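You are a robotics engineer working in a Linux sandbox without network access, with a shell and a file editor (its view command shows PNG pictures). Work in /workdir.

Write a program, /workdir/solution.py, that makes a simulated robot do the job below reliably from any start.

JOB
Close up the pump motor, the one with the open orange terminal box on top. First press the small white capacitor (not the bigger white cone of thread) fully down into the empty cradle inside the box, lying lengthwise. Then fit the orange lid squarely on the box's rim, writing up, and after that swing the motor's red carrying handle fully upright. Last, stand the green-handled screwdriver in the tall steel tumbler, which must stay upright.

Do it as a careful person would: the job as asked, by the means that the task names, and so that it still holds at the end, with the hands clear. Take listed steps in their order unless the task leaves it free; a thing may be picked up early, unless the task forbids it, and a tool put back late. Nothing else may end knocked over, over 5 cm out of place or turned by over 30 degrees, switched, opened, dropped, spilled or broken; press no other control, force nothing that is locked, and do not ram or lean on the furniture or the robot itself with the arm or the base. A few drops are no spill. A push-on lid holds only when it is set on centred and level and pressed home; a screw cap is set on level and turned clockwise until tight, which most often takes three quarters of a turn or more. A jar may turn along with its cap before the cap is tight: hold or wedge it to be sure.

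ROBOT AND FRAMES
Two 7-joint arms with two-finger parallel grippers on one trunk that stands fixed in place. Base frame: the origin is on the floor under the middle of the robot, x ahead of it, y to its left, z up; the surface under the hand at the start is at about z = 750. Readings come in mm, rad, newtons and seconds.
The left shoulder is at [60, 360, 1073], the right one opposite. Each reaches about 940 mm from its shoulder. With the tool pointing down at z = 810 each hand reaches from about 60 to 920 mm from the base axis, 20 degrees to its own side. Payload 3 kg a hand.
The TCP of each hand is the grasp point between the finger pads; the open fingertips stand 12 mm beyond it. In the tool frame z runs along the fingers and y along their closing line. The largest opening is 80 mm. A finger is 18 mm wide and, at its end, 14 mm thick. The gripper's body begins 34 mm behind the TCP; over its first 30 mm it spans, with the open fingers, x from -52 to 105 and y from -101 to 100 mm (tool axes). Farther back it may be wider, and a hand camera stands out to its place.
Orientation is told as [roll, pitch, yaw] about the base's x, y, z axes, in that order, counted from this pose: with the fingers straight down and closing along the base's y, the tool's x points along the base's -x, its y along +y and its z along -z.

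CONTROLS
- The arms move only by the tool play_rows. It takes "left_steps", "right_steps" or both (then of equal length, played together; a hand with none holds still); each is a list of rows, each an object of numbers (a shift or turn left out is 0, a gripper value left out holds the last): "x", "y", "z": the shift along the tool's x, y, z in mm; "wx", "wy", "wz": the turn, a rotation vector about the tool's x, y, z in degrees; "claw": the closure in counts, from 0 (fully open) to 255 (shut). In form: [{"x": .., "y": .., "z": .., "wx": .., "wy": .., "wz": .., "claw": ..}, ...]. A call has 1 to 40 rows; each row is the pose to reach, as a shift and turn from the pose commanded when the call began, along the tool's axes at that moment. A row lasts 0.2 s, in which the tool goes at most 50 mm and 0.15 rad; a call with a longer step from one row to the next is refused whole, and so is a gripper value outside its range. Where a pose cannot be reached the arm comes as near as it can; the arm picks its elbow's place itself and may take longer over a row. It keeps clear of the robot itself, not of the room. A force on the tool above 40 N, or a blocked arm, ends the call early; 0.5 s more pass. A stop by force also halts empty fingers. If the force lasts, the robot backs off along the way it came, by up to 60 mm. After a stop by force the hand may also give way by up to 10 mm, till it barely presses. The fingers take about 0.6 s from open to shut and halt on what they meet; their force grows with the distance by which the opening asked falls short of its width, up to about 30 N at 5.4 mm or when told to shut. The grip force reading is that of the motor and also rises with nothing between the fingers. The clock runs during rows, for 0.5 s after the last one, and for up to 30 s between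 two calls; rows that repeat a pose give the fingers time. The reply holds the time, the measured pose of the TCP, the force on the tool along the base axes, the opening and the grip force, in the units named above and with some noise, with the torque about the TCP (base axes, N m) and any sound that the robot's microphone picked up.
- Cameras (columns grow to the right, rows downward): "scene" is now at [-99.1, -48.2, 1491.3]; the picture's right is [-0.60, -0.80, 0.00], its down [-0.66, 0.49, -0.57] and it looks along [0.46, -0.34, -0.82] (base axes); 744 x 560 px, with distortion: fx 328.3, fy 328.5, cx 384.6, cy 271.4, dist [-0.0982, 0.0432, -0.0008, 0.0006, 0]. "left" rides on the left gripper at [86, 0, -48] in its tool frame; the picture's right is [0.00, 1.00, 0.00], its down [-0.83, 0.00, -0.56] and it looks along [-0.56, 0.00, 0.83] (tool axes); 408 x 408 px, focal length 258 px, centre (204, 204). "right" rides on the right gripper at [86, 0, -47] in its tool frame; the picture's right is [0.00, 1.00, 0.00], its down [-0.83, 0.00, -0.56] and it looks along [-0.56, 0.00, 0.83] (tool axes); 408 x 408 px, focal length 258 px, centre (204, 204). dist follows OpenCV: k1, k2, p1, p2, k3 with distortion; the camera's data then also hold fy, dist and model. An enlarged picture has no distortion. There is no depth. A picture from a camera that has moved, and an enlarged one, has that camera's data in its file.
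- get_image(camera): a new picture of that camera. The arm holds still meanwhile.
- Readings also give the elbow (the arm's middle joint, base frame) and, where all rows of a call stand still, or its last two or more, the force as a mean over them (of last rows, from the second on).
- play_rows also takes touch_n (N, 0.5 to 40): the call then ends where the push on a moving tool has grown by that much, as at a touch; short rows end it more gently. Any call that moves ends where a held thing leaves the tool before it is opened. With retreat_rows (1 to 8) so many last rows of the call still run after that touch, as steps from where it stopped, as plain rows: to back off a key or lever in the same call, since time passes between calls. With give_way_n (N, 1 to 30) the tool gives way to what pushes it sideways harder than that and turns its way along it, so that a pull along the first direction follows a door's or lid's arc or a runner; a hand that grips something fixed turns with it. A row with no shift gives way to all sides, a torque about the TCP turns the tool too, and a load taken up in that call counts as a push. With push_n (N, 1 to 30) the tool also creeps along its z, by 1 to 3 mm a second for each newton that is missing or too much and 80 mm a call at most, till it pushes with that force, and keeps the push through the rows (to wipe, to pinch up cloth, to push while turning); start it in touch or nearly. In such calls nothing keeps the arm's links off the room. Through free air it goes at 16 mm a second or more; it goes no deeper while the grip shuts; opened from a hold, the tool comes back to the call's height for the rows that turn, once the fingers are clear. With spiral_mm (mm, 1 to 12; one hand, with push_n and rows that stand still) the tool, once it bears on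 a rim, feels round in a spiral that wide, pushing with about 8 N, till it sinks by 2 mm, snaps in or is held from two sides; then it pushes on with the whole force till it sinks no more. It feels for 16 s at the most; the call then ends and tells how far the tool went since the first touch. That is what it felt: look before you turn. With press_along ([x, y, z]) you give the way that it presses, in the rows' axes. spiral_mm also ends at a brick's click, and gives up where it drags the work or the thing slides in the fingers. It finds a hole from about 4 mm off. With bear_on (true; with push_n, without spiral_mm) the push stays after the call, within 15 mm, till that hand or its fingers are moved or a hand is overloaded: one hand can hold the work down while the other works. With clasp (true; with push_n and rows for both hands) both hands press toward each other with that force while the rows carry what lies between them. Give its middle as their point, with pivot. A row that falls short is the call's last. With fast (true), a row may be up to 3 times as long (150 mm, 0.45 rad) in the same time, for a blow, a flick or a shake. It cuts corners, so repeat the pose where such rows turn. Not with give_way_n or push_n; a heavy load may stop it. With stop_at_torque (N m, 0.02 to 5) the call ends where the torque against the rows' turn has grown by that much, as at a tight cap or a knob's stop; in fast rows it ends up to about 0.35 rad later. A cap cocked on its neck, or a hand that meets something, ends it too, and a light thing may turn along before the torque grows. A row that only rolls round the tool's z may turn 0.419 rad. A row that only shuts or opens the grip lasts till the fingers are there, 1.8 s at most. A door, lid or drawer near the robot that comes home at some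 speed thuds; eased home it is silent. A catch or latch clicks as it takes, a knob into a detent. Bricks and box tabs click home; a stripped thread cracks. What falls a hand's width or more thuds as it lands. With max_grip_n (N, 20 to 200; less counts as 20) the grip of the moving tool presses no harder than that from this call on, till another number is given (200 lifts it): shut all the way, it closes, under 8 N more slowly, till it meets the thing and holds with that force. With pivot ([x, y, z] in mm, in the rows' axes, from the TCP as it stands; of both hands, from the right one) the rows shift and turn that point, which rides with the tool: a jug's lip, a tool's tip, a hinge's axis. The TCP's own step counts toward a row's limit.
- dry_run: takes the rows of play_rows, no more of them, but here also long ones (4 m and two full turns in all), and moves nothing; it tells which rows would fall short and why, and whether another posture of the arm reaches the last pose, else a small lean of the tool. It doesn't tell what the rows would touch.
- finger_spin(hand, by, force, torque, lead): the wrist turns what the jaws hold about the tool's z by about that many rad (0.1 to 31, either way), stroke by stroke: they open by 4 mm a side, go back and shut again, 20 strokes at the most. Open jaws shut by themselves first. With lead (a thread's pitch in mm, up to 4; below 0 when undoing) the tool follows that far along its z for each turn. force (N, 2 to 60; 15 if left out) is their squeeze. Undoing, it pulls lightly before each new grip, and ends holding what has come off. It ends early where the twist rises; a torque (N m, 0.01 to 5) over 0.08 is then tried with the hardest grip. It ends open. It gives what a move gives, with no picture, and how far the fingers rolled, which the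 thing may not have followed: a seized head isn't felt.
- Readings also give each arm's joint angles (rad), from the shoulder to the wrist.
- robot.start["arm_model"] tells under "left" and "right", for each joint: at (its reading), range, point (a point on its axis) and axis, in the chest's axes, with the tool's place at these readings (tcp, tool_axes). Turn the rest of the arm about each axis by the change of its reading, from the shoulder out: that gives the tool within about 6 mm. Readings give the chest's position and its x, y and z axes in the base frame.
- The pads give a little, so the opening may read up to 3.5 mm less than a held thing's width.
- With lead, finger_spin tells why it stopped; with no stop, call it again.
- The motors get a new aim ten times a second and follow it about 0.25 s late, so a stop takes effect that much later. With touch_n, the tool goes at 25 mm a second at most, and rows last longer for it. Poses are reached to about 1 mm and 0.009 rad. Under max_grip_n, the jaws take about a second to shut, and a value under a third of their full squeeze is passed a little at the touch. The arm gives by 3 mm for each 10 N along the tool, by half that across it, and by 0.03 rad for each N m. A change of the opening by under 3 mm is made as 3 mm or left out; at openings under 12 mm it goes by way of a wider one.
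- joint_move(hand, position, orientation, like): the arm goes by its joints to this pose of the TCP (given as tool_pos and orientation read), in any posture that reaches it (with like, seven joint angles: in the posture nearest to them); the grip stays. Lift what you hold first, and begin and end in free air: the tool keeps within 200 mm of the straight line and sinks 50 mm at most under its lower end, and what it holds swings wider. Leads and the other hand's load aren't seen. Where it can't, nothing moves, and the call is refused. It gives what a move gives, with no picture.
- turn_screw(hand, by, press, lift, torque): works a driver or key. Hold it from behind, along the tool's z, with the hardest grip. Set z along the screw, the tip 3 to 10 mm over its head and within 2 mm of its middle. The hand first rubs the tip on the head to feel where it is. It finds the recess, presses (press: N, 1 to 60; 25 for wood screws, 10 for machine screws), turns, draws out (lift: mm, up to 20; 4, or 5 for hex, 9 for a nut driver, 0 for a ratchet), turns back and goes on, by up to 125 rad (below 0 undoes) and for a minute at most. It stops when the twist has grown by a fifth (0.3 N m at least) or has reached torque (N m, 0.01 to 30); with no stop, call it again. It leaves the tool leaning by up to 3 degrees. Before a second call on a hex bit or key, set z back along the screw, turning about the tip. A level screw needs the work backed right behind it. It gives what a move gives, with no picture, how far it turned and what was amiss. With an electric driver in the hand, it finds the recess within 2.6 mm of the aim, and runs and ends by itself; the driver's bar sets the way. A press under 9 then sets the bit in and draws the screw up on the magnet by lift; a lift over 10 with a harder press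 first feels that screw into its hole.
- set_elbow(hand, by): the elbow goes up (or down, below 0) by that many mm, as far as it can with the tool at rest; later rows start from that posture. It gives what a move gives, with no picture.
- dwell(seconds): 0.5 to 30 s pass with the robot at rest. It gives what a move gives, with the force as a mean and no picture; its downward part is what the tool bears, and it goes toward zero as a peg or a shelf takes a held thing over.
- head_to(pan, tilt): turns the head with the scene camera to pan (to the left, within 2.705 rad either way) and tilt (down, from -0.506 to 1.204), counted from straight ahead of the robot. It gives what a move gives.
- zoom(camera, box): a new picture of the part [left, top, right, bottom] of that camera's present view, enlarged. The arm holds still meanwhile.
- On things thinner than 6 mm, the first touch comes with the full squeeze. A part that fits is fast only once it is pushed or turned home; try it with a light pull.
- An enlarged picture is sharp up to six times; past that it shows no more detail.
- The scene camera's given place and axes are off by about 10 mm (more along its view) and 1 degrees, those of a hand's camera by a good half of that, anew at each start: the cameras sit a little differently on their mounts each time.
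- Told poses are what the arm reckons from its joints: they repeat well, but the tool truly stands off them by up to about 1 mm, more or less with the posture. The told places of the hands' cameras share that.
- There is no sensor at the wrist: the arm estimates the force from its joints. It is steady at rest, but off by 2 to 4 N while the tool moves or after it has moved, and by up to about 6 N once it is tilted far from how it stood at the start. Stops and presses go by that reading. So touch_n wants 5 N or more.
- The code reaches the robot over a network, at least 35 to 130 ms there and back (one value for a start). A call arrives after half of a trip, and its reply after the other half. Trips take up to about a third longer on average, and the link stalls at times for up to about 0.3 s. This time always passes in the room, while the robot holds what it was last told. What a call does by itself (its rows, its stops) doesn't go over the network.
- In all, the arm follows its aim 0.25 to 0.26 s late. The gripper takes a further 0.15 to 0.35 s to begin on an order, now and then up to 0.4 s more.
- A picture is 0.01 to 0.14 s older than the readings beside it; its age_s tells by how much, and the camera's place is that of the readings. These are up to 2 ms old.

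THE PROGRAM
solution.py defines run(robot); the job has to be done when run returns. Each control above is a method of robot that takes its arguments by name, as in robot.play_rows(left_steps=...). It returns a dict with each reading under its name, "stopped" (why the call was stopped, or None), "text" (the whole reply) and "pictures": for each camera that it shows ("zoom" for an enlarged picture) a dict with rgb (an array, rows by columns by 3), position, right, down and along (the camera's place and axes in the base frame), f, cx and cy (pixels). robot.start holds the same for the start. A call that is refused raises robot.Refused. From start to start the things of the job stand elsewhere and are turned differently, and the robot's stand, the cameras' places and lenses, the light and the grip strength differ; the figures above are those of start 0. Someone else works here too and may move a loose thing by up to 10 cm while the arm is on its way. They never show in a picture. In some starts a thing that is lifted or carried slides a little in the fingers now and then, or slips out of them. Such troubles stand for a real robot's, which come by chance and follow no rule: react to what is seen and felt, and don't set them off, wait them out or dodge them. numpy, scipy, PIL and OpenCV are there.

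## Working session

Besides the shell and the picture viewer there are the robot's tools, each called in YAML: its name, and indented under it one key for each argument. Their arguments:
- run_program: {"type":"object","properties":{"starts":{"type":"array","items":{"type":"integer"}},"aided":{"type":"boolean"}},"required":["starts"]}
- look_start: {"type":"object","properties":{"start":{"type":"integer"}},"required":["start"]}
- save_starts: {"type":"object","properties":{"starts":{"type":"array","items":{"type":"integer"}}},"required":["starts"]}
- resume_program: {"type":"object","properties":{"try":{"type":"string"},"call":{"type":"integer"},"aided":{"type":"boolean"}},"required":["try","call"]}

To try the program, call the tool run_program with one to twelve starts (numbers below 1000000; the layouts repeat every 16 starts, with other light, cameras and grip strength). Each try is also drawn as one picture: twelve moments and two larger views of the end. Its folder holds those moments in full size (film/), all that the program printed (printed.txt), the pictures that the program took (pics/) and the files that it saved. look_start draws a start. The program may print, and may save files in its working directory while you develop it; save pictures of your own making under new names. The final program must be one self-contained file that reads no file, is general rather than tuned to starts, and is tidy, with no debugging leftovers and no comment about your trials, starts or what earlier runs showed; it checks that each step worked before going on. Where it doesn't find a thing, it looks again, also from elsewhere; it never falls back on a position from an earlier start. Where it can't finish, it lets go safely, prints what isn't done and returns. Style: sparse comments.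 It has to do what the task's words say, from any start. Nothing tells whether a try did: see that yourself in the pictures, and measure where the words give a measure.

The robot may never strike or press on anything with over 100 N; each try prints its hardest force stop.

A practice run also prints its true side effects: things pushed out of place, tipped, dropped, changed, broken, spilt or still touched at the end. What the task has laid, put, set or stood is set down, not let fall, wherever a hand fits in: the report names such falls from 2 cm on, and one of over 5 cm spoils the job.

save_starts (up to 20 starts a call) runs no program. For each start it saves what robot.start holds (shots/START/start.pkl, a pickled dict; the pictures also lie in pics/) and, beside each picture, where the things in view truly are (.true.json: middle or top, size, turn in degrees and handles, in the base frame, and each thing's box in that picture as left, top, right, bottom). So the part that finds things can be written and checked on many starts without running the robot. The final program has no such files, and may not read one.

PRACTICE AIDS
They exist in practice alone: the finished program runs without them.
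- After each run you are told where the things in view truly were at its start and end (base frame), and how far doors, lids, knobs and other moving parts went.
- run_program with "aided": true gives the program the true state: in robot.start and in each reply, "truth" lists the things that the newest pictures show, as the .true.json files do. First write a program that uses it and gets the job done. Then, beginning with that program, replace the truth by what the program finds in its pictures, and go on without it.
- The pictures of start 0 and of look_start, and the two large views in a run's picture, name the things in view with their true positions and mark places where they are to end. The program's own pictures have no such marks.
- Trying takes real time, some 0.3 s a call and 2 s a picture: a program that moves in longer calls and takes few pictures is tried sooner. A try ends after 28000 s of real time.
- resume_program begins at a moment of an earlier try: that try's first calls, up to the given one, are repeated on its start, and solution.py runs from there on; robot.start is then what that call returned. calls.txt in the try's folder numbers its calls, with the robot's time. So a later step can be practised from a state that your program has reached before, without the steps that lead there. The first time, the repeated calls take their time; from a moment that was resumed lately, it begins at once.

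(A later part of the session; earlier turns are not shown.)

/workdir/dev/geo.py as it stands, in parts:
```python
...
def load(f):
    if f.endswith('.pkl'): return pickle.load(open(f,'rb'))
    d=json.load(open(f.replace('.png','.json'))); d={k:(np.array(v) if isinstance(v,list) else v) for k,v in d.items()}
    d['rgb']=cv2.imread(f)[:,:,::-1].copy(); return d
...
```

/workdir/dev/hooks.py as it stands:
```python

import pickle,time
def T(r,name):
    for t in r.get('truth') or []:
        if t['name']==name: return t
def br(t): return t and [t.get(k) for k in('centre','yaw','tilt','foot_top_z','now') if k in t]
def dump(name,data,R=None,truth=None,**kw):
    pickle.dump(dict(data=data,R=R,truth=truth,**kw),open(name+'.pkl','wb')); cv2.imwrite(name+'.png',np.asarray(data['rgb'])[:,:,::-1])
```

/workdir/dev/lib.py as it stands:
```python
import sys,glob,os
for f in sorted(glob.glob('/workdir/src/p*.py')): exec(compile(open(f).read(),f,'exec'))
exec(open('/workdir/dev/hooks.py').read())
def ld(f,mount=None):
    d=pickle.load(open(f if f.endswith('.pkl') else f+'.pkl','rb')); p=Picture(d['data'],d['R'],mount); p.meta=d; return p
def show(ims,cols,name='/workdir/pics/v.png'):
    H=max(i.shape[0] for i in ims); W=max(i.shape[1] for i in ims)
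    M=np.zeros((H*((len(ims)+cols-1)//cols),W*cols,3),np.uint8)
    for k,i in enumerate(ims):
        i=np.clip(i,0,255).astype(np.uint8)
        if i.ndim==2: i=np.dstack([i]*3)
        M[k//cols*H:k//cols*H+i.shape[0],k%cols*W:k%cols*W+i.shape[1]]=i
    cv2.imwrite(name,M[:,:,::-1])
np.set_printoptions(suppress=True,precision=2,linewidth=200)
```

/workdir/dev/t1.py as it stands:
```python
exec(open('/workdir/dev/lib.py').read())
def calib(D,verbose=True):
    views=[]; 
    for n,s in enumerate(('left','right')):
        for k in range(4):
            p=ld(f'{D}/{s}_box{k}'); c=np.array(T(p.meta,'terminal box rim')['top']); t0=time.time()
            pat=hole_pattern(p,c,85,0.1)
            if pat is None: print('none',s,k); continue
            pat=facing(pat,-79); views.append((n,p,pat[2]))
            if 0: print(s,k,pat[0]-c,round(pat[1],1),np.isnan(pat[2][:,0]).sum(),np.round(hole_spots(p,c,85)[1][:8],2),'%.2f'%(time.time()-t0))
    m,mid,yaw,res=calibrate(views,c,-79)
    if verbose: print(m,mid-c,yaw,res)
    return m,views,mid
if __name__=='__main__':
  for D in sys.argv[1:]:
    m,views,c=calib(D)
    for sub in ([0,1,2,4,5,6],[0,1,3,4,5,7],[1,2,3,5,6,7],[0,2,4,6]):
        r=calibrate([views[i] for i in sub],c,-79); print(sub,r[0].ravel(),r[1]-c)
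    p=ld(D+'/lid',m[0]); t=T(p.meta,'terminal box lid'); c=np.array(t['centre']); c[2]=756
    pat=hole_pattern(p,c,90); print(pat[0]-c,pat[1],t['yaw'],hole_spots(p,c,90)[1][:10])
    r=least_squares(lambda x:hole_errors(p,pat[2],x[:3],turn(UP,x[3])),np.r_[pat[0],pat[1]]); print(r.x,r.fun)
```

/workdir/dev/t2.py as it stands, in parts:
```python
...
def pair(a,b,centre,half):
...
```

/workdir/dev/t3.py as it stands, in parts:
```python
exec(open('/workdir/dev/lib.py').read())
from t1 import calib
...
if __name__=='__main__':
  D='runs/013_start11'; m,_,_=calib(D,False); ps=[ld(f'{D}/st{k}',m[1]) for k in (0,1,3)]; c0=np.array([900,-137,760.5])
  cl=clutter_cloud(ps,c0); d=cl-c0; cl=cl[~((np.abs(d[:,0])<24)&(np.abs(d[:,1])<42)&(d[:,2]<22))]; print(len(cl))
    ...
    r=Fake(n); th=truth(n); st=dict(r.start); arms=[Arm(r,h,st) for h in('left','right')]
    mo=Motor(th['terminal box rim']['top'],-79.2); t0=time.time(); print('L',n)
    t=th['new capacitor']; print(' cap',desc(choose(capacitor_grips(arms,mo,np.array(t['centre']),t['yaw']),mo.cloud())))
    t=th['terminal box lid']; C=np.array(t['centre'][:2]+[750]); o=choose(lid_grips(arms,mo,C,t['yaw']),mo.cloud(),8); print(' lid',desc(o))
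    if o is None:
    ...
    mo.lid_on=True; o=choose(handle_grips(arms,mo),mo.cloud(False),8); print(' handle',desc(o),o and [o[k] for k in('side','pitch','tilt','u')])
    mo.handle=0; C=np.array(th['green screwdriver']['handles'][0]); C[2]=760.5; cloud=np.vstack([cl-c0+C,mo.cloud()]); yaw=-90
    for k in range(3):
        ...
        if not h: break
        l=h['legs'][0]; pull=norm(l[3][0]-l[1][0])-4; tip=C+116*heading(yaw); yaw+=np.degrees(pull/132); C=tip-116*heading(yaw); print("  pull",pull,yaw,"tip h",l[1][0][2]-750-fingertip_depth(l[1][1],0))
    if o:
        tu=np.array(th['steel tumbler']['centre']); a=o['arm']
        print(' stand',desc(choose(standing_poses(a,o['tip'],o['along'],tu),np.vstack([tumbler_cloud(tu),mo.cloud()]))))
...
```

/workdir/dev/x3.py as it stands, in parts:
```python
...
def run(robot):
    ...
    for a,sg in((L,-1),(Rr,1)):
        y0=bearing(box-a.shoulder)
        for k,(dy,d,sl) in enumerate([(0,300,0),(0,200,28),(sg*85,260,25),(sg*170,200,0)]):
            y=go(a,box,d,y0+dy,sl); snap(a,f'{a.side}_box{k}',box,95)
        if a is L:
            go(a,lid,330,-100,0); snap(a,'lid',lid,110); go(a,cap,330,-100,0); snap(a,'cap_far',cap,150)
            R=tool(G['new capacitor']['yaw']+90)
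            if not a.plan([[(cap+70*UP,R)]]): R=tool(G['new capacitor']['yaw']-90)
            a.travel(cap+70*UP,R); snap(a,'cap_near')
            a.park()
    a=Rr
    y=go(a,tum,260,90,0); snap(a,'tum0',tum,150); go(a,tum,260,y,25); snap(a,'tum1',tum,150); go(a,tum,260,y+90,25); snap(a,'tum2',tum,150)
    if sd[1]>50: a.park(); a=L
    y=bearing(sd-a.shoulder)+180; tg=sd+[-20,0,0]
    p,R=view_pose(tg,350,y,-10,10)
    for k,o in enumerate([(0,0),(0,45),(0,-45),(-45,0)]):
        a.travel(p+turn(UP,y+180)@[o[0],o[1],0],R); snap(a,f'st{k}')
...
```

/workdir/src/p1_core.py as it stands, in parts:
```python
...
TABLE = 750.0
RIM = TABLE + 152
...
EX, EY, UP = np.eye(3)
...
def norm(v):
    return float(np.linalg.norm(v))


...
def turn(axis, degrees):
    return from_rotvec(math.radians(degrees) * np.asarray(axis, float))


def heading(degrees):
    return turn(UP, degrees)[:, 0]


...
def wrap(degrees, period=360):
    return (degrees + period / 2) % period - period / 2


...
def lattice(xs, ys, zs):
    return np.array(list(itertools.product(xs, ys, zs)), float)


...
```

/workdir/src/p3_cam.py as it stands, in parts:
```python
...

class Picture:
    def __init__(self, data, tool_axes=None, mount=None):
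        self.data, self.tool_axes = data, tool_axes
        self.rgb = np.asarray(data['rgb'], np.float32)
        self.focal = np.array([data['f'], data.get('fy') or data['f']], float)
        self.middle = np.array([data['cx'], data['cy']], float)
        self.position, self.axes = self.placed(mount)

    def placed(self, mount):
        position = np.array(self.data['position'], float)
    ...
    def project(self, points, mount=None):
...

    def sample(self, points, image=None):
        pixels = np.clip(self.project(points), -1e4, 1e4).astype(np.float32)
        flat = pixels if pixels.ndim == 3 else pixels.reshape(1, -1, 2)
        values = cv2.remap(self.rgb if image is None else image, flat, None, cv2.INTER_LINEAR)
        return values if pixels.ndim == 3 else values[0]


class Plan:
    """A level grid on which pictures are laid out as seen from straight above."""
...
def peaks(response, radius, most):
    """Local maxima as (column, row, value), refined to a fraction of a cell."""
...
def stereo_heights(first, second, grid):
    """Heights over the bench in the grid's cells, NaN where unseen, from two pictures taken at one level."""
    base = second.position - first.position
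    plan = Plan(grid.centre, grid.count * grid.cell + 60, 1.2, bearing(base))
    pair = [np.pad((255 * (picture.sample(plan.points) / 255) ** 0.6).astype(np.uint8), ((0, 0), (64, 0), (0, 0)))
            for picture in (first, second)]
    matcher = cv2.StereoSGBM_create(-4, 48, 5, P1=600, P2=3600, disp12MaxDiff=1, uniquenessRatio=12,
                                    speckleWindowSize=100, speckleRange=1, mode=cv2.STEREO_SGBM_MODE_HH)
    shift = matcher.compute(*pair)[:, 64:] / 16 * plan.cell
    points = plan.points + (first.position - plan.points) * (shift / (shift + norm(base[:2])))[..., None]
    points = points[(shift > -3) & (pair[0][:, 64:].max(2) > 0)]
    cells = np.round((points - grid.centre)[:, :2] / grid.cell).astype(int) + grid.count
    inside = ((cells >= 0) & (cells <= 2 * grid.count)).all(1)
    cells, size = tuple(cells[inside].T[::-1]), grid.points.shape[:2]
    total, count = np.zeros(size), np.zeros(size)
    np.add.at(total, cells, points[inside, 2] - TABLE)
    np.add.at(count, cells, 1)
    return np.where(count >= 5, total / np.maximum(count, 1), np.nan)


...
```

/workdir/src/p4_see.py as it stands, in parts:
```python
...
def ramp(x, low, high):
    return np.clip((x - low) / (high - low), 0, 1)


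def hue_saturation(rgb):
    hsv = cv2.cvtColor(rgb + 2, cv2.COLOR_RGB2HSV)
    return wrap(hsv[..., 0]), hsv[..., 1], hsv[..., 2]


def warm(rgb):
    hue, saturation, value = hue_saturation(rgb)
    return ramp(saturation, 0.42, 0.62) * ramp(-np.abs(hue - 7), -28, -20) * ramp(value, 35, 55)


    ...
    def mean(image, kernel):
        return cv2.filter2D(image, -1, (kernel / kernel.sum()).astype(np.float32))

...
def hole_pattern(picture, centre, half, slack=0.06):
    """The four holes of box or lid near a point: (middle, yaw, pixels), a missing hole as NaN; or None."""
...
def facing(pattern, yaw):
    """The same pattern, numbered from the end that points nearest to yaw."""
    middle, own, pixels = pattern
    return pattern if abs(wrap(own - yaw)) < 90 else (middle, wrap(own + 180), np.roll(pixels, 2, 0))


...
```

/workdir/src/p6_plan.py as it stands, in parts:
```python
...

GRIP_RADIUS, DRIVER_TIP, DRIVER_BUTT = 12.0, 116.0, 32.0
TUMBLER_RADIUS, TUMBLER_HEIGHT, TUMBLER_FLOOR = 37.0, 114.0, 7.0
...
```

View /workdir/pics/v.png

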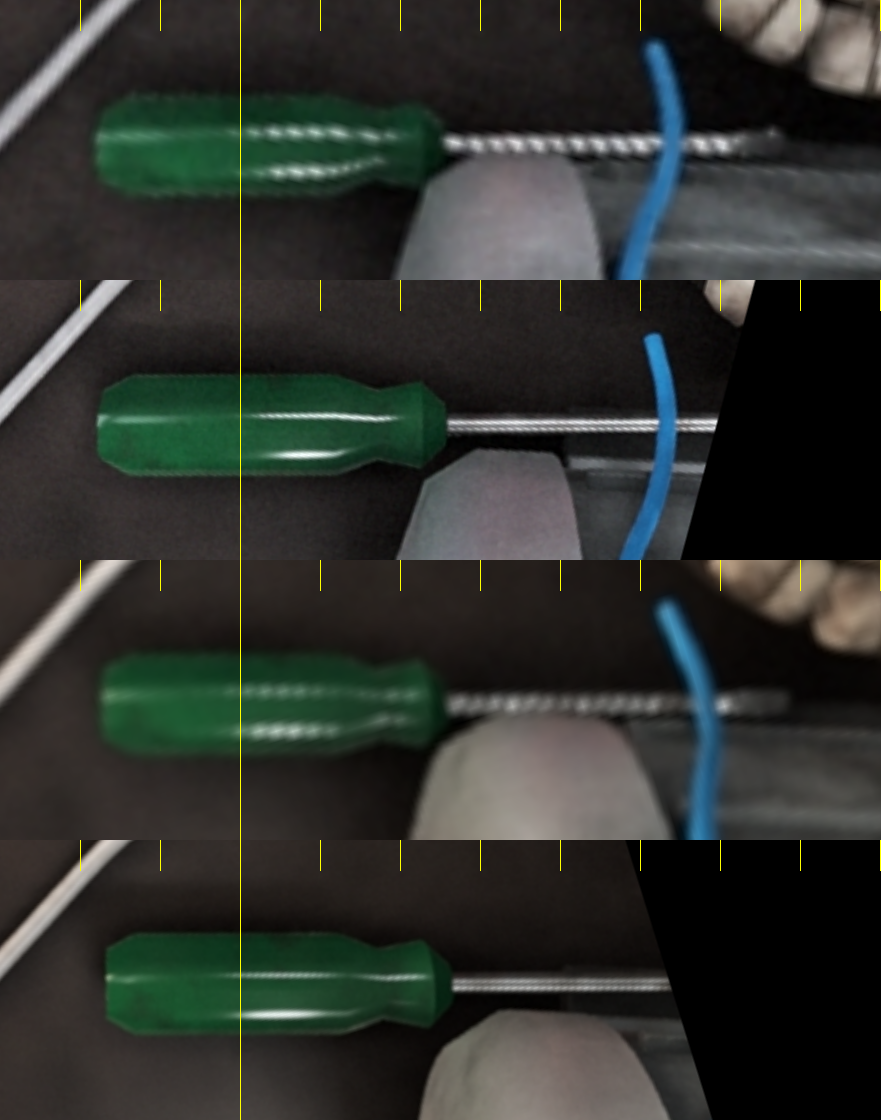

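```bash
cd /workdir; sed -i 's/12.0, 116.0, 32.0/12.0, 136.0, 34.0/' src/p6_plan.py; sed -i 's/116\*heading/136*heading/g; s/pull\/132/pull\/150/' dev/t3.py
python - <<'E'
import re
s=open('/workdir/src/p3_cam.py').read()
s=s.replace('''    def sample(self, points, image=None):
        pixels = np.clip(self.project(points), -1e4, 1e4).astype(np.float32)
        flat = pixels if pixels.ndim == 3 else pixels.reshape(1, -1, 2)
        values = cv2.remap(self.rgb if image is None else image, flat, None, cv2.INTER_LINEAR)
        return values if pixels.ndim == 3 else values[0]
''','''    def covers(self, points, margin=0):
        pixels = self.project(points)
        return ((pixels >= margin) & (pixels <= np.array(self.rgb.shape[1::-1]) - 1 - margin)).all(-1)

    def sample(self, points, image=None):
        return read_pixels(self.rgb if image is None else image, self.project(points))
''')
s=s.replace('''class Picture:
''','''def read_pixels(image, pixels):
    pixels = np.clip(pixels, -1e4, 1e4).astype(np.float32)
    values = cv2.remap(image, pixels if pixels.ndim == 3 else pixels[None], None, cv2.INTER_LINEAR,
                       borderMode=cv2.BORDER_REPLICATE)
    return values if pixels.ndim == 3 else values[0]


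class Picture:
''')
s=s.replace("points = points[(shift > -3) & (pair[0][:, 64:].max(2) > 0)]","points = points[(shift > -3) & first.covers(points) & second.covers(points)]")
open('/workdir/src/p3_cam.py','w').write(s)
E
cat > src/p5_things.py <<'E'


# ---------------------------------------------------------------- loose things

Thing = collections.namedtuple('Thing', 'centre yaw')
CAPACITOR_RADIUS, CAPACITOR_HALF, CAPACITOR_BLADES = 15.5, 29.0, 6.0
GRIP_RADIUS, DRIVER_TIP, DRIVER_BUTT, DRIVER_AXIS = 12.0, 136.0, 34.0, 10.5
TUMBLER_RADIUS, TUMBLER_HEIGHT, TUMBLER_FLOOR = 37.0, 114.0, 7.0


def turned_body(profile, sides):
    angles = np.arange(sides) * 2 * math.pi / sides
    return np.array([[x, r * math.cos(a), r * math.sin(a)] for x, r in profile for a in angles])


CAPACITOR_BODY = turned_body([(-29, 13.5), (-27, 15.5), (27.5, 15.5), (29, 14)], 24)
DRIVER_BODY = turned_body([(-34, 8.5), (-26, 12), (24, 12), (46, 10.5), (52, 5)], 6)
LID_BODY = np.vstack([lattice([-55, 55], [-43, 43], [LID_LIP, LID_FLANGE]), lattice([-53, 53], [-27, 27], [LID_TOP]),
                      lattice([-39, 39], [-41, 41], [LID_TOP])])


def paleness(rgb):
    return np.log(rgb.min(-1) + 25)


def greenness(rgb):
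    return ramp((rgb[..., 1] - np.maximum(rgb[..., 0], rgb[..., 2])) / (rgb[..., 1] + 12), 0.02, 0.3)


def redness(rgb):
    return np.log((rgb[..., 0] + 25) / (rgb[..., 2] + 25)) + 0.5 * np.log(rgb[..., 0] + 25)


def bar_spots(picture, image, plan, length, width, rim=7):
    """Places where the image is high in an oblong and low all round it: (score, thing), the best first."""
    image = picture.sample(plan.points, cv2.GaussianBlur(image, (0, 0), 1.0))
    n = int((math.hypot(length, width) / 2 + 2 * rim) / plan.cell)
    y, x = np.mgrid[-n:n + 1, -n:n + 1] * plan.cell
    yaws, responses = np.arange(0, 180, 10), []
    for angle in np.radians(yaws):
        a, b = x * math.cos(angle) + y * math.sin(angle), y * math.cos(angle) - x * math.sin(angle)
        over_a, over_b = np.abs(a) - length / 2, np.abs(b) - width / 2
        ends, sides = (np.abs(over_a - rim) < rim * 0.6) & (over_b < 0), (np.abs(over_b - rim) < rim * 0.6) & (over_a < 0)
        inside, *around = [cv2.filter2D(image, -1, (k / k.sum()).astype(np.float32), borderType=cv2.BORDER_REPLICATE)
                           for k in ((over_a < 0) & (over_b < 0), ends & (a > 0), ends & (a < 0),
                                     sides & (b > 0), sides & (b < 0))]
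        responses.append(inside - 0.6 * np.mean(around, 0) - 0.4 * np.max(around, 0))
    best, which = np.max(responses, 0) * picture.covers(plan.points, 8), np.argmax(responses, 0)
    return [(score, Thing(plan.at([j, i]), float(yaws[which[round(i), round(j)]])))
            for j, i, score in peaks(best, int(width * 0.7 / plan.cell), 6)]


def fit_outline(picture, image, body, place, x, reaches=(7, 3.5, 2), prior=None):
    """Move a convex body, posed by place(x), till its outline lies where the image falls off.

    Gives x and the share of the outline that was found.
    """
    x = start = np.array(x, float)
    for reach in reaches:
        p, R = place(x)
        scale = picture.focal[0] / norm(picture.position - p)
        pixels = picture.project(p + body @ R.T)
        hull = cv2.convexHull(pixels.astype(np.float32), returnPoints=False).ravel()
        lengths = np.r_[0, np.cumsum(np.linalg.norm(pixels[np.roll(hull, -1)] - pixels[hull], axis=1))]
        along = (np.arange(120) + 0.5) / 120 * lengths[-1]
        k = np.searchsorted(lengths, along) - 1
        a, b, t = hull[k], np.roll(hull, -1)[k], ((along - lengths[k]) / np.diff(lengths)[k])[:, None]
        own = body[a] * (1 - t) + body[b] * t
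        normals = (pixels[b] - pixels[a])[:, ::-1] * [1, -1] / np.diff(lengths)[k][:, None]
        at, offsets = picture.project(p + own @ R.T), np.arange(-reach, reach + 0.01, 0.125)
        lines = at[:, None] + normals[:, None] * offsets[:, None] * scale
        smooth, half = cv2.GaussianBlur(image, (0, 0), max(0.6, 0.3 * scale)), normals[:, None] * max(1, 0.6 * scale)
        fall = read_pixels(smooth, lines - half) - read_pixels(smooth, lines + half)
        best = (fall * (1 - 0.4 * (offsets / reach) ** 2)).argmax(1)
        strength, edge = fall[np.arange(120), best], lines[np.arange(120), best]
        weight = ramp(strength / max(np.percentile(strength, 70), 0.12), 0.2, 0.7) * picture.covers(p + own @ R.T, 2)

        def misses(x):
            p, R = place(x)
            return ((picture.project(p + own @ R.T) - edge) * normals).sum(1) / scale

        x = least_squares(lambda x: np.r_[weight * misses(x), (x - start) * (0.02 if prior is None else prior)], x,
                          loss='cauchy', f_scale=reach / 4).x
    return x, float((weight * (np.abs(misses(x)) < 1.0)).mean())


def fit_lying(picture, image, body, guess, **options):
    def place(x):
        return np.array([x[0], x[1], guess.centre[2]]), turn(UP, x[2])

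    x, share = fit_outline(picture, image, body, place, [*guess.centre[:2], guess.yaw], **options)
    return Thing(place(x)[0], x[2]), share


def patch(thing, xs, ys, z=0.0):
    return thing.centre + lattice(xs, ys, [z]) @ turn(UP, thing.yaw).T


def capacitor_spots(picture, centre, half, z=TABLE + CAPACITOR_RADIUS):
    return bar_spots(picture, paleness(picture.rgb), Plan([*centre[:2], z], half, 2.5), 58, 31)


def see_capacitor(picture, centre, half, z=TABLE + CAPACITOR_RADIUS):
    """The middle of its body and the heading of its blades, or None."""
    pale = paleness(picture.rgb)
    fits = [fit_lying(picture, pale, CAPACITOR_BODY, guess)
            for score, guess in capacitor_spots(picture, centre, half, z)[:3] if score > 0.25]
    for thing, share in sorted(fits, key=lambda fit: -fit[1]):
        rgb = picture.sample(patch(thing, np.arange(-26, 27), np.arange(-11, 12), 11))
        if share > 0.6 and np.median(hue_saturation(rgb[None])[1]) < 0.3:
            return max((thing, Thing(thing.centre, thing.yaw + 180)), key=lambda t: blade_evidence(picture, t, rgb))
    return None


def blade_evidence(picture, thing, body_rgb):
    white = np.percentile(body_rgb, 80, axis=0)
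    xs, ys = np.arange(30, 35, 0.5), np.arange(-11, 11, 0.5)
    hue, saturation, value = hue_saturation(picture.sample(patch(thing, xs, ys))[None] / white.astype(np.float32) * 220)
    brass = ramp(-np.abs(hue - 38), -22, -12) * ramp(saturation, 0.3, 0.55) * ramp(value, 35, 70)
    ink = picture.sample(patch(thing, np.arange(19, 26, 0.5), ys, 12)).max(-1) < 0.6 * white.max()
    return min(brass.mean(), 0.08) + 0.5 * min(ink.mean(), 0.08)


def lid_spots(picture, centre, half):
    image = warm(picture.rgb) * (0.5 + 0.5 * ramp(hue_saturation(picture.rgb)[0], 4, 14))
    return bar_spots(picture, image, Plan([*centre[:2], TABLE + 15], half, 4), 112, 88, rim=12)


def see_lid(picture, centre, half, foot=TABLE):
    """The middle of its foot and its heading, or None."""
    for score, guess in lid_spots(picture, centre, half)[:2] if foot == TABLE else [(1, Thing(centre, 0))]:
        pattern = score > 0.1 and hole_pattern(picture, [*guess.centre[:2], foot + LID_FLANGE], 85, 0.04)
        if pattern:
            return Thing(pattern[0] - LID_FLANGE * UP, pattern[1])
    return None


def driver_spots(picture, centre, half):
    return bar_spots(picture, greenness(picture.rgb), Plan([*centre[:2], TABLE + DRIVER_AXIS], half, 2.5), 84, 23)


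def see_driver(picture, centre, half):
    """A point in the middle of the handle's thick part and the heading of the tip, or None."""
    green = greenness(picture.rgb)
    for score, guess in driver_spots(picture, centre, half)[:2]:
        if score > 0.2:
            fits = [fit_lying(picture, green, DRIVER_BODY, Thing(guess.centre - 9 * heading(yaw), yaw))
                    for yaw in (guess.yaw, guess.yaw + 180)]
            thing, share = max(fits, key=lambda fit: fit[1] + neck_evidence(picture, green, fit[0]))
            if share > 0.45:
                return thing
    return None


def neck_evidence(picture, green, thing):
    def edges(x):
        return picture.sample(patch(thing, x + np.arange(-3, 4), [-11, -10.3, 10.3, 11]), green).mean()

    return edges(-17) - edges(35)


def box_spots(picture, centre, half):
    plan = Plan([*centre[:2], RIM - 15], half, 5)
    image = picture.sample(plan.points, cv2.GaussianBlur(warm(picture.rgb), (0, 0), 1.5)) * picture.covers(plan.points)
    return [(score, Thing(plan.at([j, i]) + 15 * UP, 0.0))
            for j, i, score in peaks(cv2.GaussianBlur(image, (0, 0), 9), 14, 5)]


def see_box(picture, centre, half):
    """The hole pattern of the open box, numbered so that the white terminal block lies toward v; or None."""
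    pattern = hole_pattern(picture, [*centre[:2], RIM], half, 0.1)
    if pattern is None:
        return None

    def block(yaw):
        points = patch(Thing(pattern[0], yaw), np.arange(-26, 27, 2), np.arange(21, 32, 2), -18)
        return paleness(picture.sample(points)).mean()

    return facing(pattern, max((pattern[1], pattern[1] + 180), key=block))


def tumbler_spots(picture, centre, half):
    """Rings of the size of the tumbler's rim, at its height."""
    plan = Plan([*centre[:2], TABLE + TUMBLER_HEIGHT], half, 1.0)
    rgb = picture.sample(plan.points)
    light = cv2.GaussianBlur(np.log(rgb.mean(-1) + 15), (0, 0), 0.8)
    gx, gy = cv2.Sobel(light, -1, 1, 0) / 8, cv2.Sobel(light, -1, 0, 1) / 8
    size = np.hypot(gx, gy) + 1e-6
    strong = ramp(size, 0.012, 0.06) * picture.covers(plan.points) * ramp(-hue_saturation(rgb)[1], -0.6, -0.4)
    total = np.zeros_like(light)
    for angle in np.arange(24) * math.pi / 24:
        c, s = math.cos(angle), math.sin(angle)
        edge = cv2.dilate(strong * ramp(np.abs(gx * c + gy * s) / size, 0.9, 0.98), np.ones((2, 2), np.uint8))
        for r in (TUMBLER_RADIUS - 0.3, 0.3 - TUMBLER_RADIUS):
            total += cv2.warpAffine(edge, np.array([[1, 0, -r * c - 0.5], [0, 1, -r * s - 0.5]]), light.shape) / 48
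    return [(score, Thing(plan.at([j, i]), 0.0)) for j, i, score in peaks(cv2.GaussianBlur(total, (0, 0), 0.7), 20, 6)]
E
python - <<'E'
s=open('/workdir/src/p6_plan.py').read()
s=s.replace('''GRIP_RADIUS, DRIVER_TIP, DRIVER_BUTT = 12.0, 136.0, 34.0
TUMBLER_RADIUS, TUMBLER_HEIGHT, TUMBLER_FLOOR = 37.0, 114.0, 7.0


''','')
open('/workdir/src/p6_plan.py','w').write(s)
E
cat > dev/t7.py <<'E'
exec(open('/workdir/dev/lib.py').read())
from t1 import calib
def err(t,tr,key='centre',off=0):
    if t is None: return None
    c=np.array(tr[key],float).ravel()[:3]; return np.round(t.centre+off*heading(t.yaw)-c,1)[:2],round(wrap(t.yaw-tr.get('yaw',0)),1)
for D in ('runs/013_start11','runs/013_start1'):
    m,_,_=calib(D,False); n=1 if '11' in D else 0
    for f in('cap_far','cap_near'):
        p=ld(f'{D}/{f}',m[0]); t=T(p.meta,'new capacitor'); c=np.array(t['centre']); t0=time.time()
        r=see_capacitor(p,c,120); sp=capacitor_spots(p,c,120); rgb=p.sample(patch(r, np.arange(-26, 27), np.arange(-11, 12), 11))
        print(f,err(r,t,off=3),[(round(s,2),round(fit_lying(p,paleness(p.rgb),CAPACITOR_BODY,g)[1],2)) for s,g in sp[:3]],[round(blade_evidence(p,Thing(r.centre,r.yaw+k),rgb),3) for k in(0,180)],round(time.time()-t0,2))
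    p=ld(f'{D}/lid',m[0]); t=T(p.meta,'terminal box lid'); c=np.array(t['centre']); r=see_lid(p,c,100); o=fit_lying(p,redness(p.rgb),LID_BODY,r); print('lid',err(r,t),err(o[0],t),o[1],[round(s,2) for s,g in lid_spots(p,c,100)])
    t=T(ld(f'{D}/sd').meta,'green screwdriver'); c=np.array(t['handles'][0])
    for f in('sd','st0','st1'):
        p=ld(f'{D}/{f}',m[n]); r=see_driver(p,c,120); g=greenness(p.rgb); print(f,err(r,t,'handles'),[(round(x[1],2),round(neck_evidence(p,g,x[0]),2)) for x in [fit_lying(p,g,DRIVER_BODY,Thing(r.centre+k/10*heading(r.yaw),r.yaw+k)) for k in(0,180)]])
    for f in('tum0','tum1','tum2'):
        p=ld(f'{D}/{f}',m[1]); t=T(p.meta,'steel tumbler'); c=np.array(t['centre']); print(f,[(round(s,2),err(g,t)[0]) for s,g in tumbler_spots(p,c,130)[:3]])
    p=ld(f'{D}/left_box0',m[0]); print(see_box(p,np.array(T(p.meta,'terminal box rim')['top']),100)[:2])
E
python dev/t7.py
```

```text
Traceback (most recent call last):
  File "/workdir/dev/t7.py", line 10, in <module>
    r=see_capacitor(p,c,120); sp=capacitor_spots(p,c,120); rgb=p.sample(patch(r, np.arange(-26, 27), np.arange(-11, 12), 11))
                                                                        ~~~~~^^^^^^^^^^^^^^^^^^^^^^^^^^^^^^^^^^^^^^^^^^^^^^^
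  File "/workdir/src/p5_things.py", line 96, in patch
    return thing.centre + lattice(xs, ys, [z]) @ turn(UP, thing.yaw).T
           ^^^^^^^^^^^^
AttributeError: 'NoneType' object has no attribute 'centre'
```

```bash
cd /workdir; cat > dev/t.py <<'E'
exec(open('/workdir/dev/lib.py').read())
from t1 import calib
D='runs/013_start11'; m,_,_=calib(D,False)
p=ld(f'{D}/cap_far',m[0]); t=T(p.meta,'new capacitor'); c=np.array(t['centre']); print(t)
sp=capacitor_spots(p,c,120); print(sp[:3])
r=fit_lying(p,paleness(p.rgb),CAPACITOR_BODY,sp[0][1]); print(r)
th=r[0]; px=p.project(th.centre+CAPACITOR_BODY@turn(UP,th.yaw).T); im=cv2.resize(p.rgb,None,fx=3,fy=3); cv2.polylines(im,[np.round(cv2.convexHull(px.astype(np.float32))*3+1).astype(int)],True,(0,255,0)); show([im[400:800,400:800]],1)
E
python dev/t.py
```

```text
{'name': 'new capacitor', 'centre': [750.0, 18.0, 766.0], 'size': [64.0, 31.0, 31.0], 'yaw': -90.0, 'tilt': 0, 'foot_top_z': [750.0, 781.0]}
[(np.float64(1.1933611631393433), Thing(centre=array([751.25,  20.61, 765.5 ]), yaw=90.0)), (np.float64(0.38921141624450684), Thing(centre=array([813.95, 127.1 , 765.5 ]), yaw=20.0)), (np.float64(0.18649804592132568), Thing(centre=array([631.85, -86.54, 765.5 ]), yaw=130.0))]
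(Thing(centre=array([752.25,  20.34, 765.5 ]), yaw=np.float64(89.7180638465348)), 0.5728957056999207)
```

View /workdir/pics/v.png

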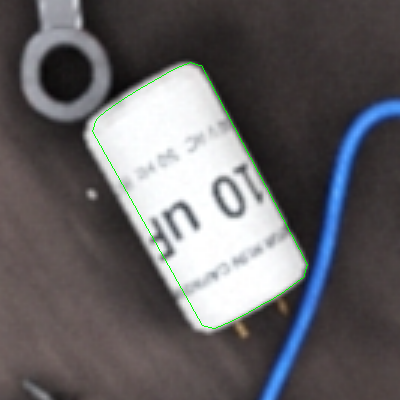

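```bash
cd /workdir; python - <<'E'
s=open('/workdir/src/p5_things.py').read()
s=s.replace('''    x = start = np.array(x, float)
    for reach in reaches:
        p, R = place(x)
''','''    x = start = np.r_[x, 0.0]
    prior = np.r_[np.full(len(x) - 1, 0.02) if prior is None else prior, 2.0]
    for reach in reaches:
        p, R = place(x)
''')
s=s.replace("offsets[:, None] * scale\n","(offsets[:, None] + x[-1]) * scale\n")
s=s.replace("* normals).sum(1) / scale\n","* normals).sum(1) / scale + x[-1]\n")
s=s.replace('''(x - start) * (0.02 if prior is None else prior)], x,
                          loss='cauchy', f_scale=reach / 4).x
    return x, float((weight * (np.abs(misses(x)) < 1.0)).mean())''','''(x - start) * prior], x,
                          loss='cauchy', f_scale=reach / 4).x
    return x[:-1], float((weight * (np.abs(misses(x)) < 1.0)).mean()) * (abs(x[-1]) < 2)''')
s=s.replace("    Gives x and the share of the outline that was found.","    Blur may grow or shrink the outline a little. Gives x and the share of the outline that was found.")
s=s.replace("return np.log(rgb.min(-1) + 25)","return np.sqrt(rgb.min(-1) + 10) / 6")
open('/workdir/src/p5_things.py','w').write(s)
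E
python dev/t7.py
```

```text
cap_far (array([ 0.9, -0.5]), np.float64(-0.1)) [(np.float64(1.25), np.float64(1.0)), (np.float64(0.38), np.float64(0.17)), (np.float64(0.15), np.float64(0.0))] [np.float64(0.037), np.float64(0.0)] 0.42
cap_near (array([ 0.8, -0.6]), np.float64(-0.2)) [(np.float64(0.93), np.float64(0.96)), (np.float64(0.46), np.float64(0.22)), (np.float64(0.25), np.float64(0.37))] [np.float64(0.049), np.float64(0.0)] 0.68
lid (array([ 0.9, -0.5]), 179.6) (array([ 1. , -0.6]), np.float64(179.5)) 0.9829583764076233 [np.float64(0.87)]
sd (array([1. , 0.6]), np.float64(-0.1)) [(np.float64(0.84), np.float32(0.92)), (np.float64(0.68), np.float32(-0.84))]
st0 (array([1.3, 1.5]), np.float64(-0.1)) [(np.float64(0.92), np.float32(0.6)), (np.float64(0.83), np.float32(-0.55))]
st1 (array([1.2, 0.7]), np.float64(0.2)) [(np.float64(0.91), np.float32(0.56)), (np.float64(0.81), np.float32(-0.47))]
tum0 [(np.float64(1.0), array([ 2.6, -0.3])), (np.float64(0.43), array([-57.3,  37.8])), (np.float64(0.4), array([90.3, 20.3]))]
tum1 [(np.float64(1.0), array([ 1. , -1.8])), (np.float64(0.45), array([ 16.9, -73.6])), (np.float64(0.45), array([-125.6,    4.1]))]
tum2 [(np.float64(1.0), array([-0.6,  0.2])), (np.float64(0.57), array([-35. ,  87.1])), (np.float64(0.45), array([57.7,  5. ]))]
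(array([ 580.  , -129.49,  902.  ]), -79.10729108560774)
cap_far (array([ 0.8, -1.1]), np.float64(-0.6)) [(np.float64(1.27), np.float64(1.0)), (np.float64(0.37), np.float64(0.19)), (np.float64(0.28), np.float64(0.0))] [np.float64(0.08), np.float64(0.0)] 0.53
cap_near (array([ 1.5, -1.4]), np.float64(-0.3)) [(np.float64(0.85), np.float64(0.91)), (np.float64(0.38), np.float64(0.31)), (np.float64(0.28), np.float64(0.19))] [np.float64(0.08), np.float64(0.0)] 0.48
lid (array([ 0.8, -0.7]), 179.7) (array([ 0.5, -1.1]), np.float64(179.8)) 0.9656372666358948 [np.float64(0.91), np.float64(0.0)]
sd (array([ 0.7, -0.2]), np.float64(0.2)) [(np.float64(0.85), np.float32(0.96)), (np.float64(0.64), np.float32(-0.86))]
st0 (array([0.7, 0.8]), np.float64(0.7)) [(np.float64(0.9), np.float32(0.73)), (np.float64(0.78), np.float32(-0.65))]
st1 (array([0.8, 0. ]), np.float64(0.4)) [(np.float64(0.89), np.float32(0.74)), (np.float64(0.79), np.float32(-0.64))]
tum0 [(np.float64(1.0), array([ 3.8, -1.2])), (np.float64(0.6), array([ 64. , -89.7])), (np.float64(0.51), array([-117.2,   60.1]))]
tum1 [(np.float64(1.0), array([4.1, 1. ])), (np.float64(0.47), array([-112.7,  -27.6])), (np.float64(0.38), array([17.7, 33.1]))]
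tum2 [(np.float64(1.0), array([ 1.9, -0.5])), (np.float64(0.45), array([ 91. , -93.8])), (np.float64(0.44), array([-39.6,  62.9]))]
(array([529.38, 120.3 , 902.  ]), -79.15349872197045)
```

```bash
cd /workdir; grep -n -i -A14 "handle" runs/010_start12/solution.py | sed -n 1,45p | cut -c1-260; grep -i -h -E "sound|click|thud" runs/*/printed.txt | cut -c1-200 | sort | uniq -c | head; python - <<'E'
import pickle
d=pickle.load(open('/workdir/shots/0/start.pkl','rb')); print(d.keys()); print({k:v for k,v in d['pictures']['scene'].items() if k!='rgb'})
E
head -c 600 runs/013_start11/calls.txt
```

```text
132:            r=b.move(h,*hp(ang,52-(110-ang)*0.6,3),step=4); print('H',ang,r['right_force'],r['right_opening'],st('carrying handle')[-1])
133-            if r['stopped'] or np.linalg.norm(r['right_force'])>25: break
134-        b.pic(h,'h3'); b.grip(h,cl(30))
135:    p,R=b.cmd[h]; b.move(h,p-R[:,2]*80,R); print('P',st('carrying handle')); b.pic(h,'h4')
dict_keys(['stopped', 'text', 'time', 'left_tool_pos', 'left_orientation', 'left_force', 'left_ft_torque', 'left_opening', 'left_grip_force', 'left_joint angles', 'left_elbow', 'right_tool_pos', 'right_orientation', 'right_force', 'right_ft_torque', 'right_opening', 'right_grip_force', 'right_joint angles', 'right_elbow', 'chest position', 'chest axes', 'head pan, tilt', 'pictures', 'arm_model'])
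{'position': array([ -99.1,  -48.2, 1491.3]), 'right': array([-0.5955, -0.8034,  0.    ]), 'down': array([-0.6578,  0.4876, -0.5741]), 'along': array([ 0.4612, -0.3419, -0.8188]), 'f': 328.3, 'cx': 384.6, 'cy': 271.4, 'fy': 328.5, 'dist': array([-0.0982,  0.0432, -0.0008,  0.0006,  0.    ]), 'model': 'radial', 'age_s': 0.033}
1 2.8 s play_rows
2 6.7 s play_rows
3 8.1 s head_to
4 8.2 s get_image
5 14.3 s play_rows
6 14.5 s zoom
7 18.6 s play_rows
8 18.7 s zoom
9 22.8 s play_rows
10 22.9 s zoom
11 27.0 s play_rows
12 27.1 s zoom
13 32.2 s play_rows
14 32.3 s zoom
15 34.6 s play_rows
16 34.8 s zoom
17 40.6 s play_rows
18 40.8 s get_image
19 45.9 s play_rows
20 50.7 s play_rows
21 50.8 s zoom
22 53.1 s play_rows
23 53.2 s zoom
24 57.3 s play_rows
25 57.4 s zoom
26 61.5 s play_rows
27 61.6 s zoom
28 66.3 s play_rows
29 66.4 s zoom
30 68.3 s play_rows
31 68.4 s zoom
32 72.5 s play_rows
33 72.6 s zoom
34 75.7 s play_rows
```

```bash
cd /workdir; sed -n 118,131p runs/010_start12/solution.py | cut -c1-260; grep -E "^(H|P) " runs/010_start12/printed.txt | cut -c1-120 | tail -12; grep -l -i "microphone\|heard" -r runs/*/printed.txt
```

```text
    b.move(h,rim+[0,0,50],R,claw=cl(30),hold=2)
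    r=b.move(h,rim+[0,0,25],R,step=2,touch_n=25,tag='P press'); print('P',st())
    b.move(h,rim+[0,0,120],R,claw=cl(30)); b.pic(h,'t3')
    b.move(h,[450,300,1150],down(0),claw=0); h='right'
    def hp(ang,a,back=0,u=26):
        an=np.radians(ang); aa=np.radians(a)
        zt=-np.sin(aa)*V-np.cos(aa)*Z; yt=-(np.cos(aa)*V-np.sin(aa)*Z)
        return rim+u*U+79*np.sin(an)*V+(79*np.cos(an)-19)*Z-back*zt, np.c_[np.cross(yt,zt),yt,zt]
    b.move(h,rim+[80,-50,150],down(100),claw=cl(30))
    b.move(h,*hp(110,52,80),tag='P pre'); b.pic(h,'h0')
    b.move(h,*hp(110,52,25)); r=b.move(h,*hp(110,52,3),step=3,touch_n=6,tag='P in'); b.pic(h,'h1'); print(r['right_joint angles'])
    if not r['stopped']:
        b.grip(h,255); b.pic(h,'h2')
        for ang in range(100,-11,-10):
H 90 [-1.5, -1.5, -2.6] 15.7 -91.0
H 80 [-1.9, -4.1, -3.1] 16.0 -81.3
H 70 [1.2, 2.3, -1.8] 16.3 -71.4
H 60 [3.3, 1.0, -0.2] 16.3 -61.0
H 50 [1.6, -0.9, -0.9] 16.3 -51.5
H 40 [7.4, 0.8, -4.7] 16.3 -42.6
H 30 [2.7, -1.7, 2.1] 16.3 -31.5
H 20 [3.0, 0.0, 4.9] 16.0 -21.8
H 10 [0.6, -1.5, 4.2] 15.7 -11.7
H 0 [-0.4, -2.1, 8.2] 15.4 -1.3
H -10 [19.5, -6.1, 7.7] 16.0 0.0
P [[475.0, -133.0, 945.0], None, None, None, -0.2]
```

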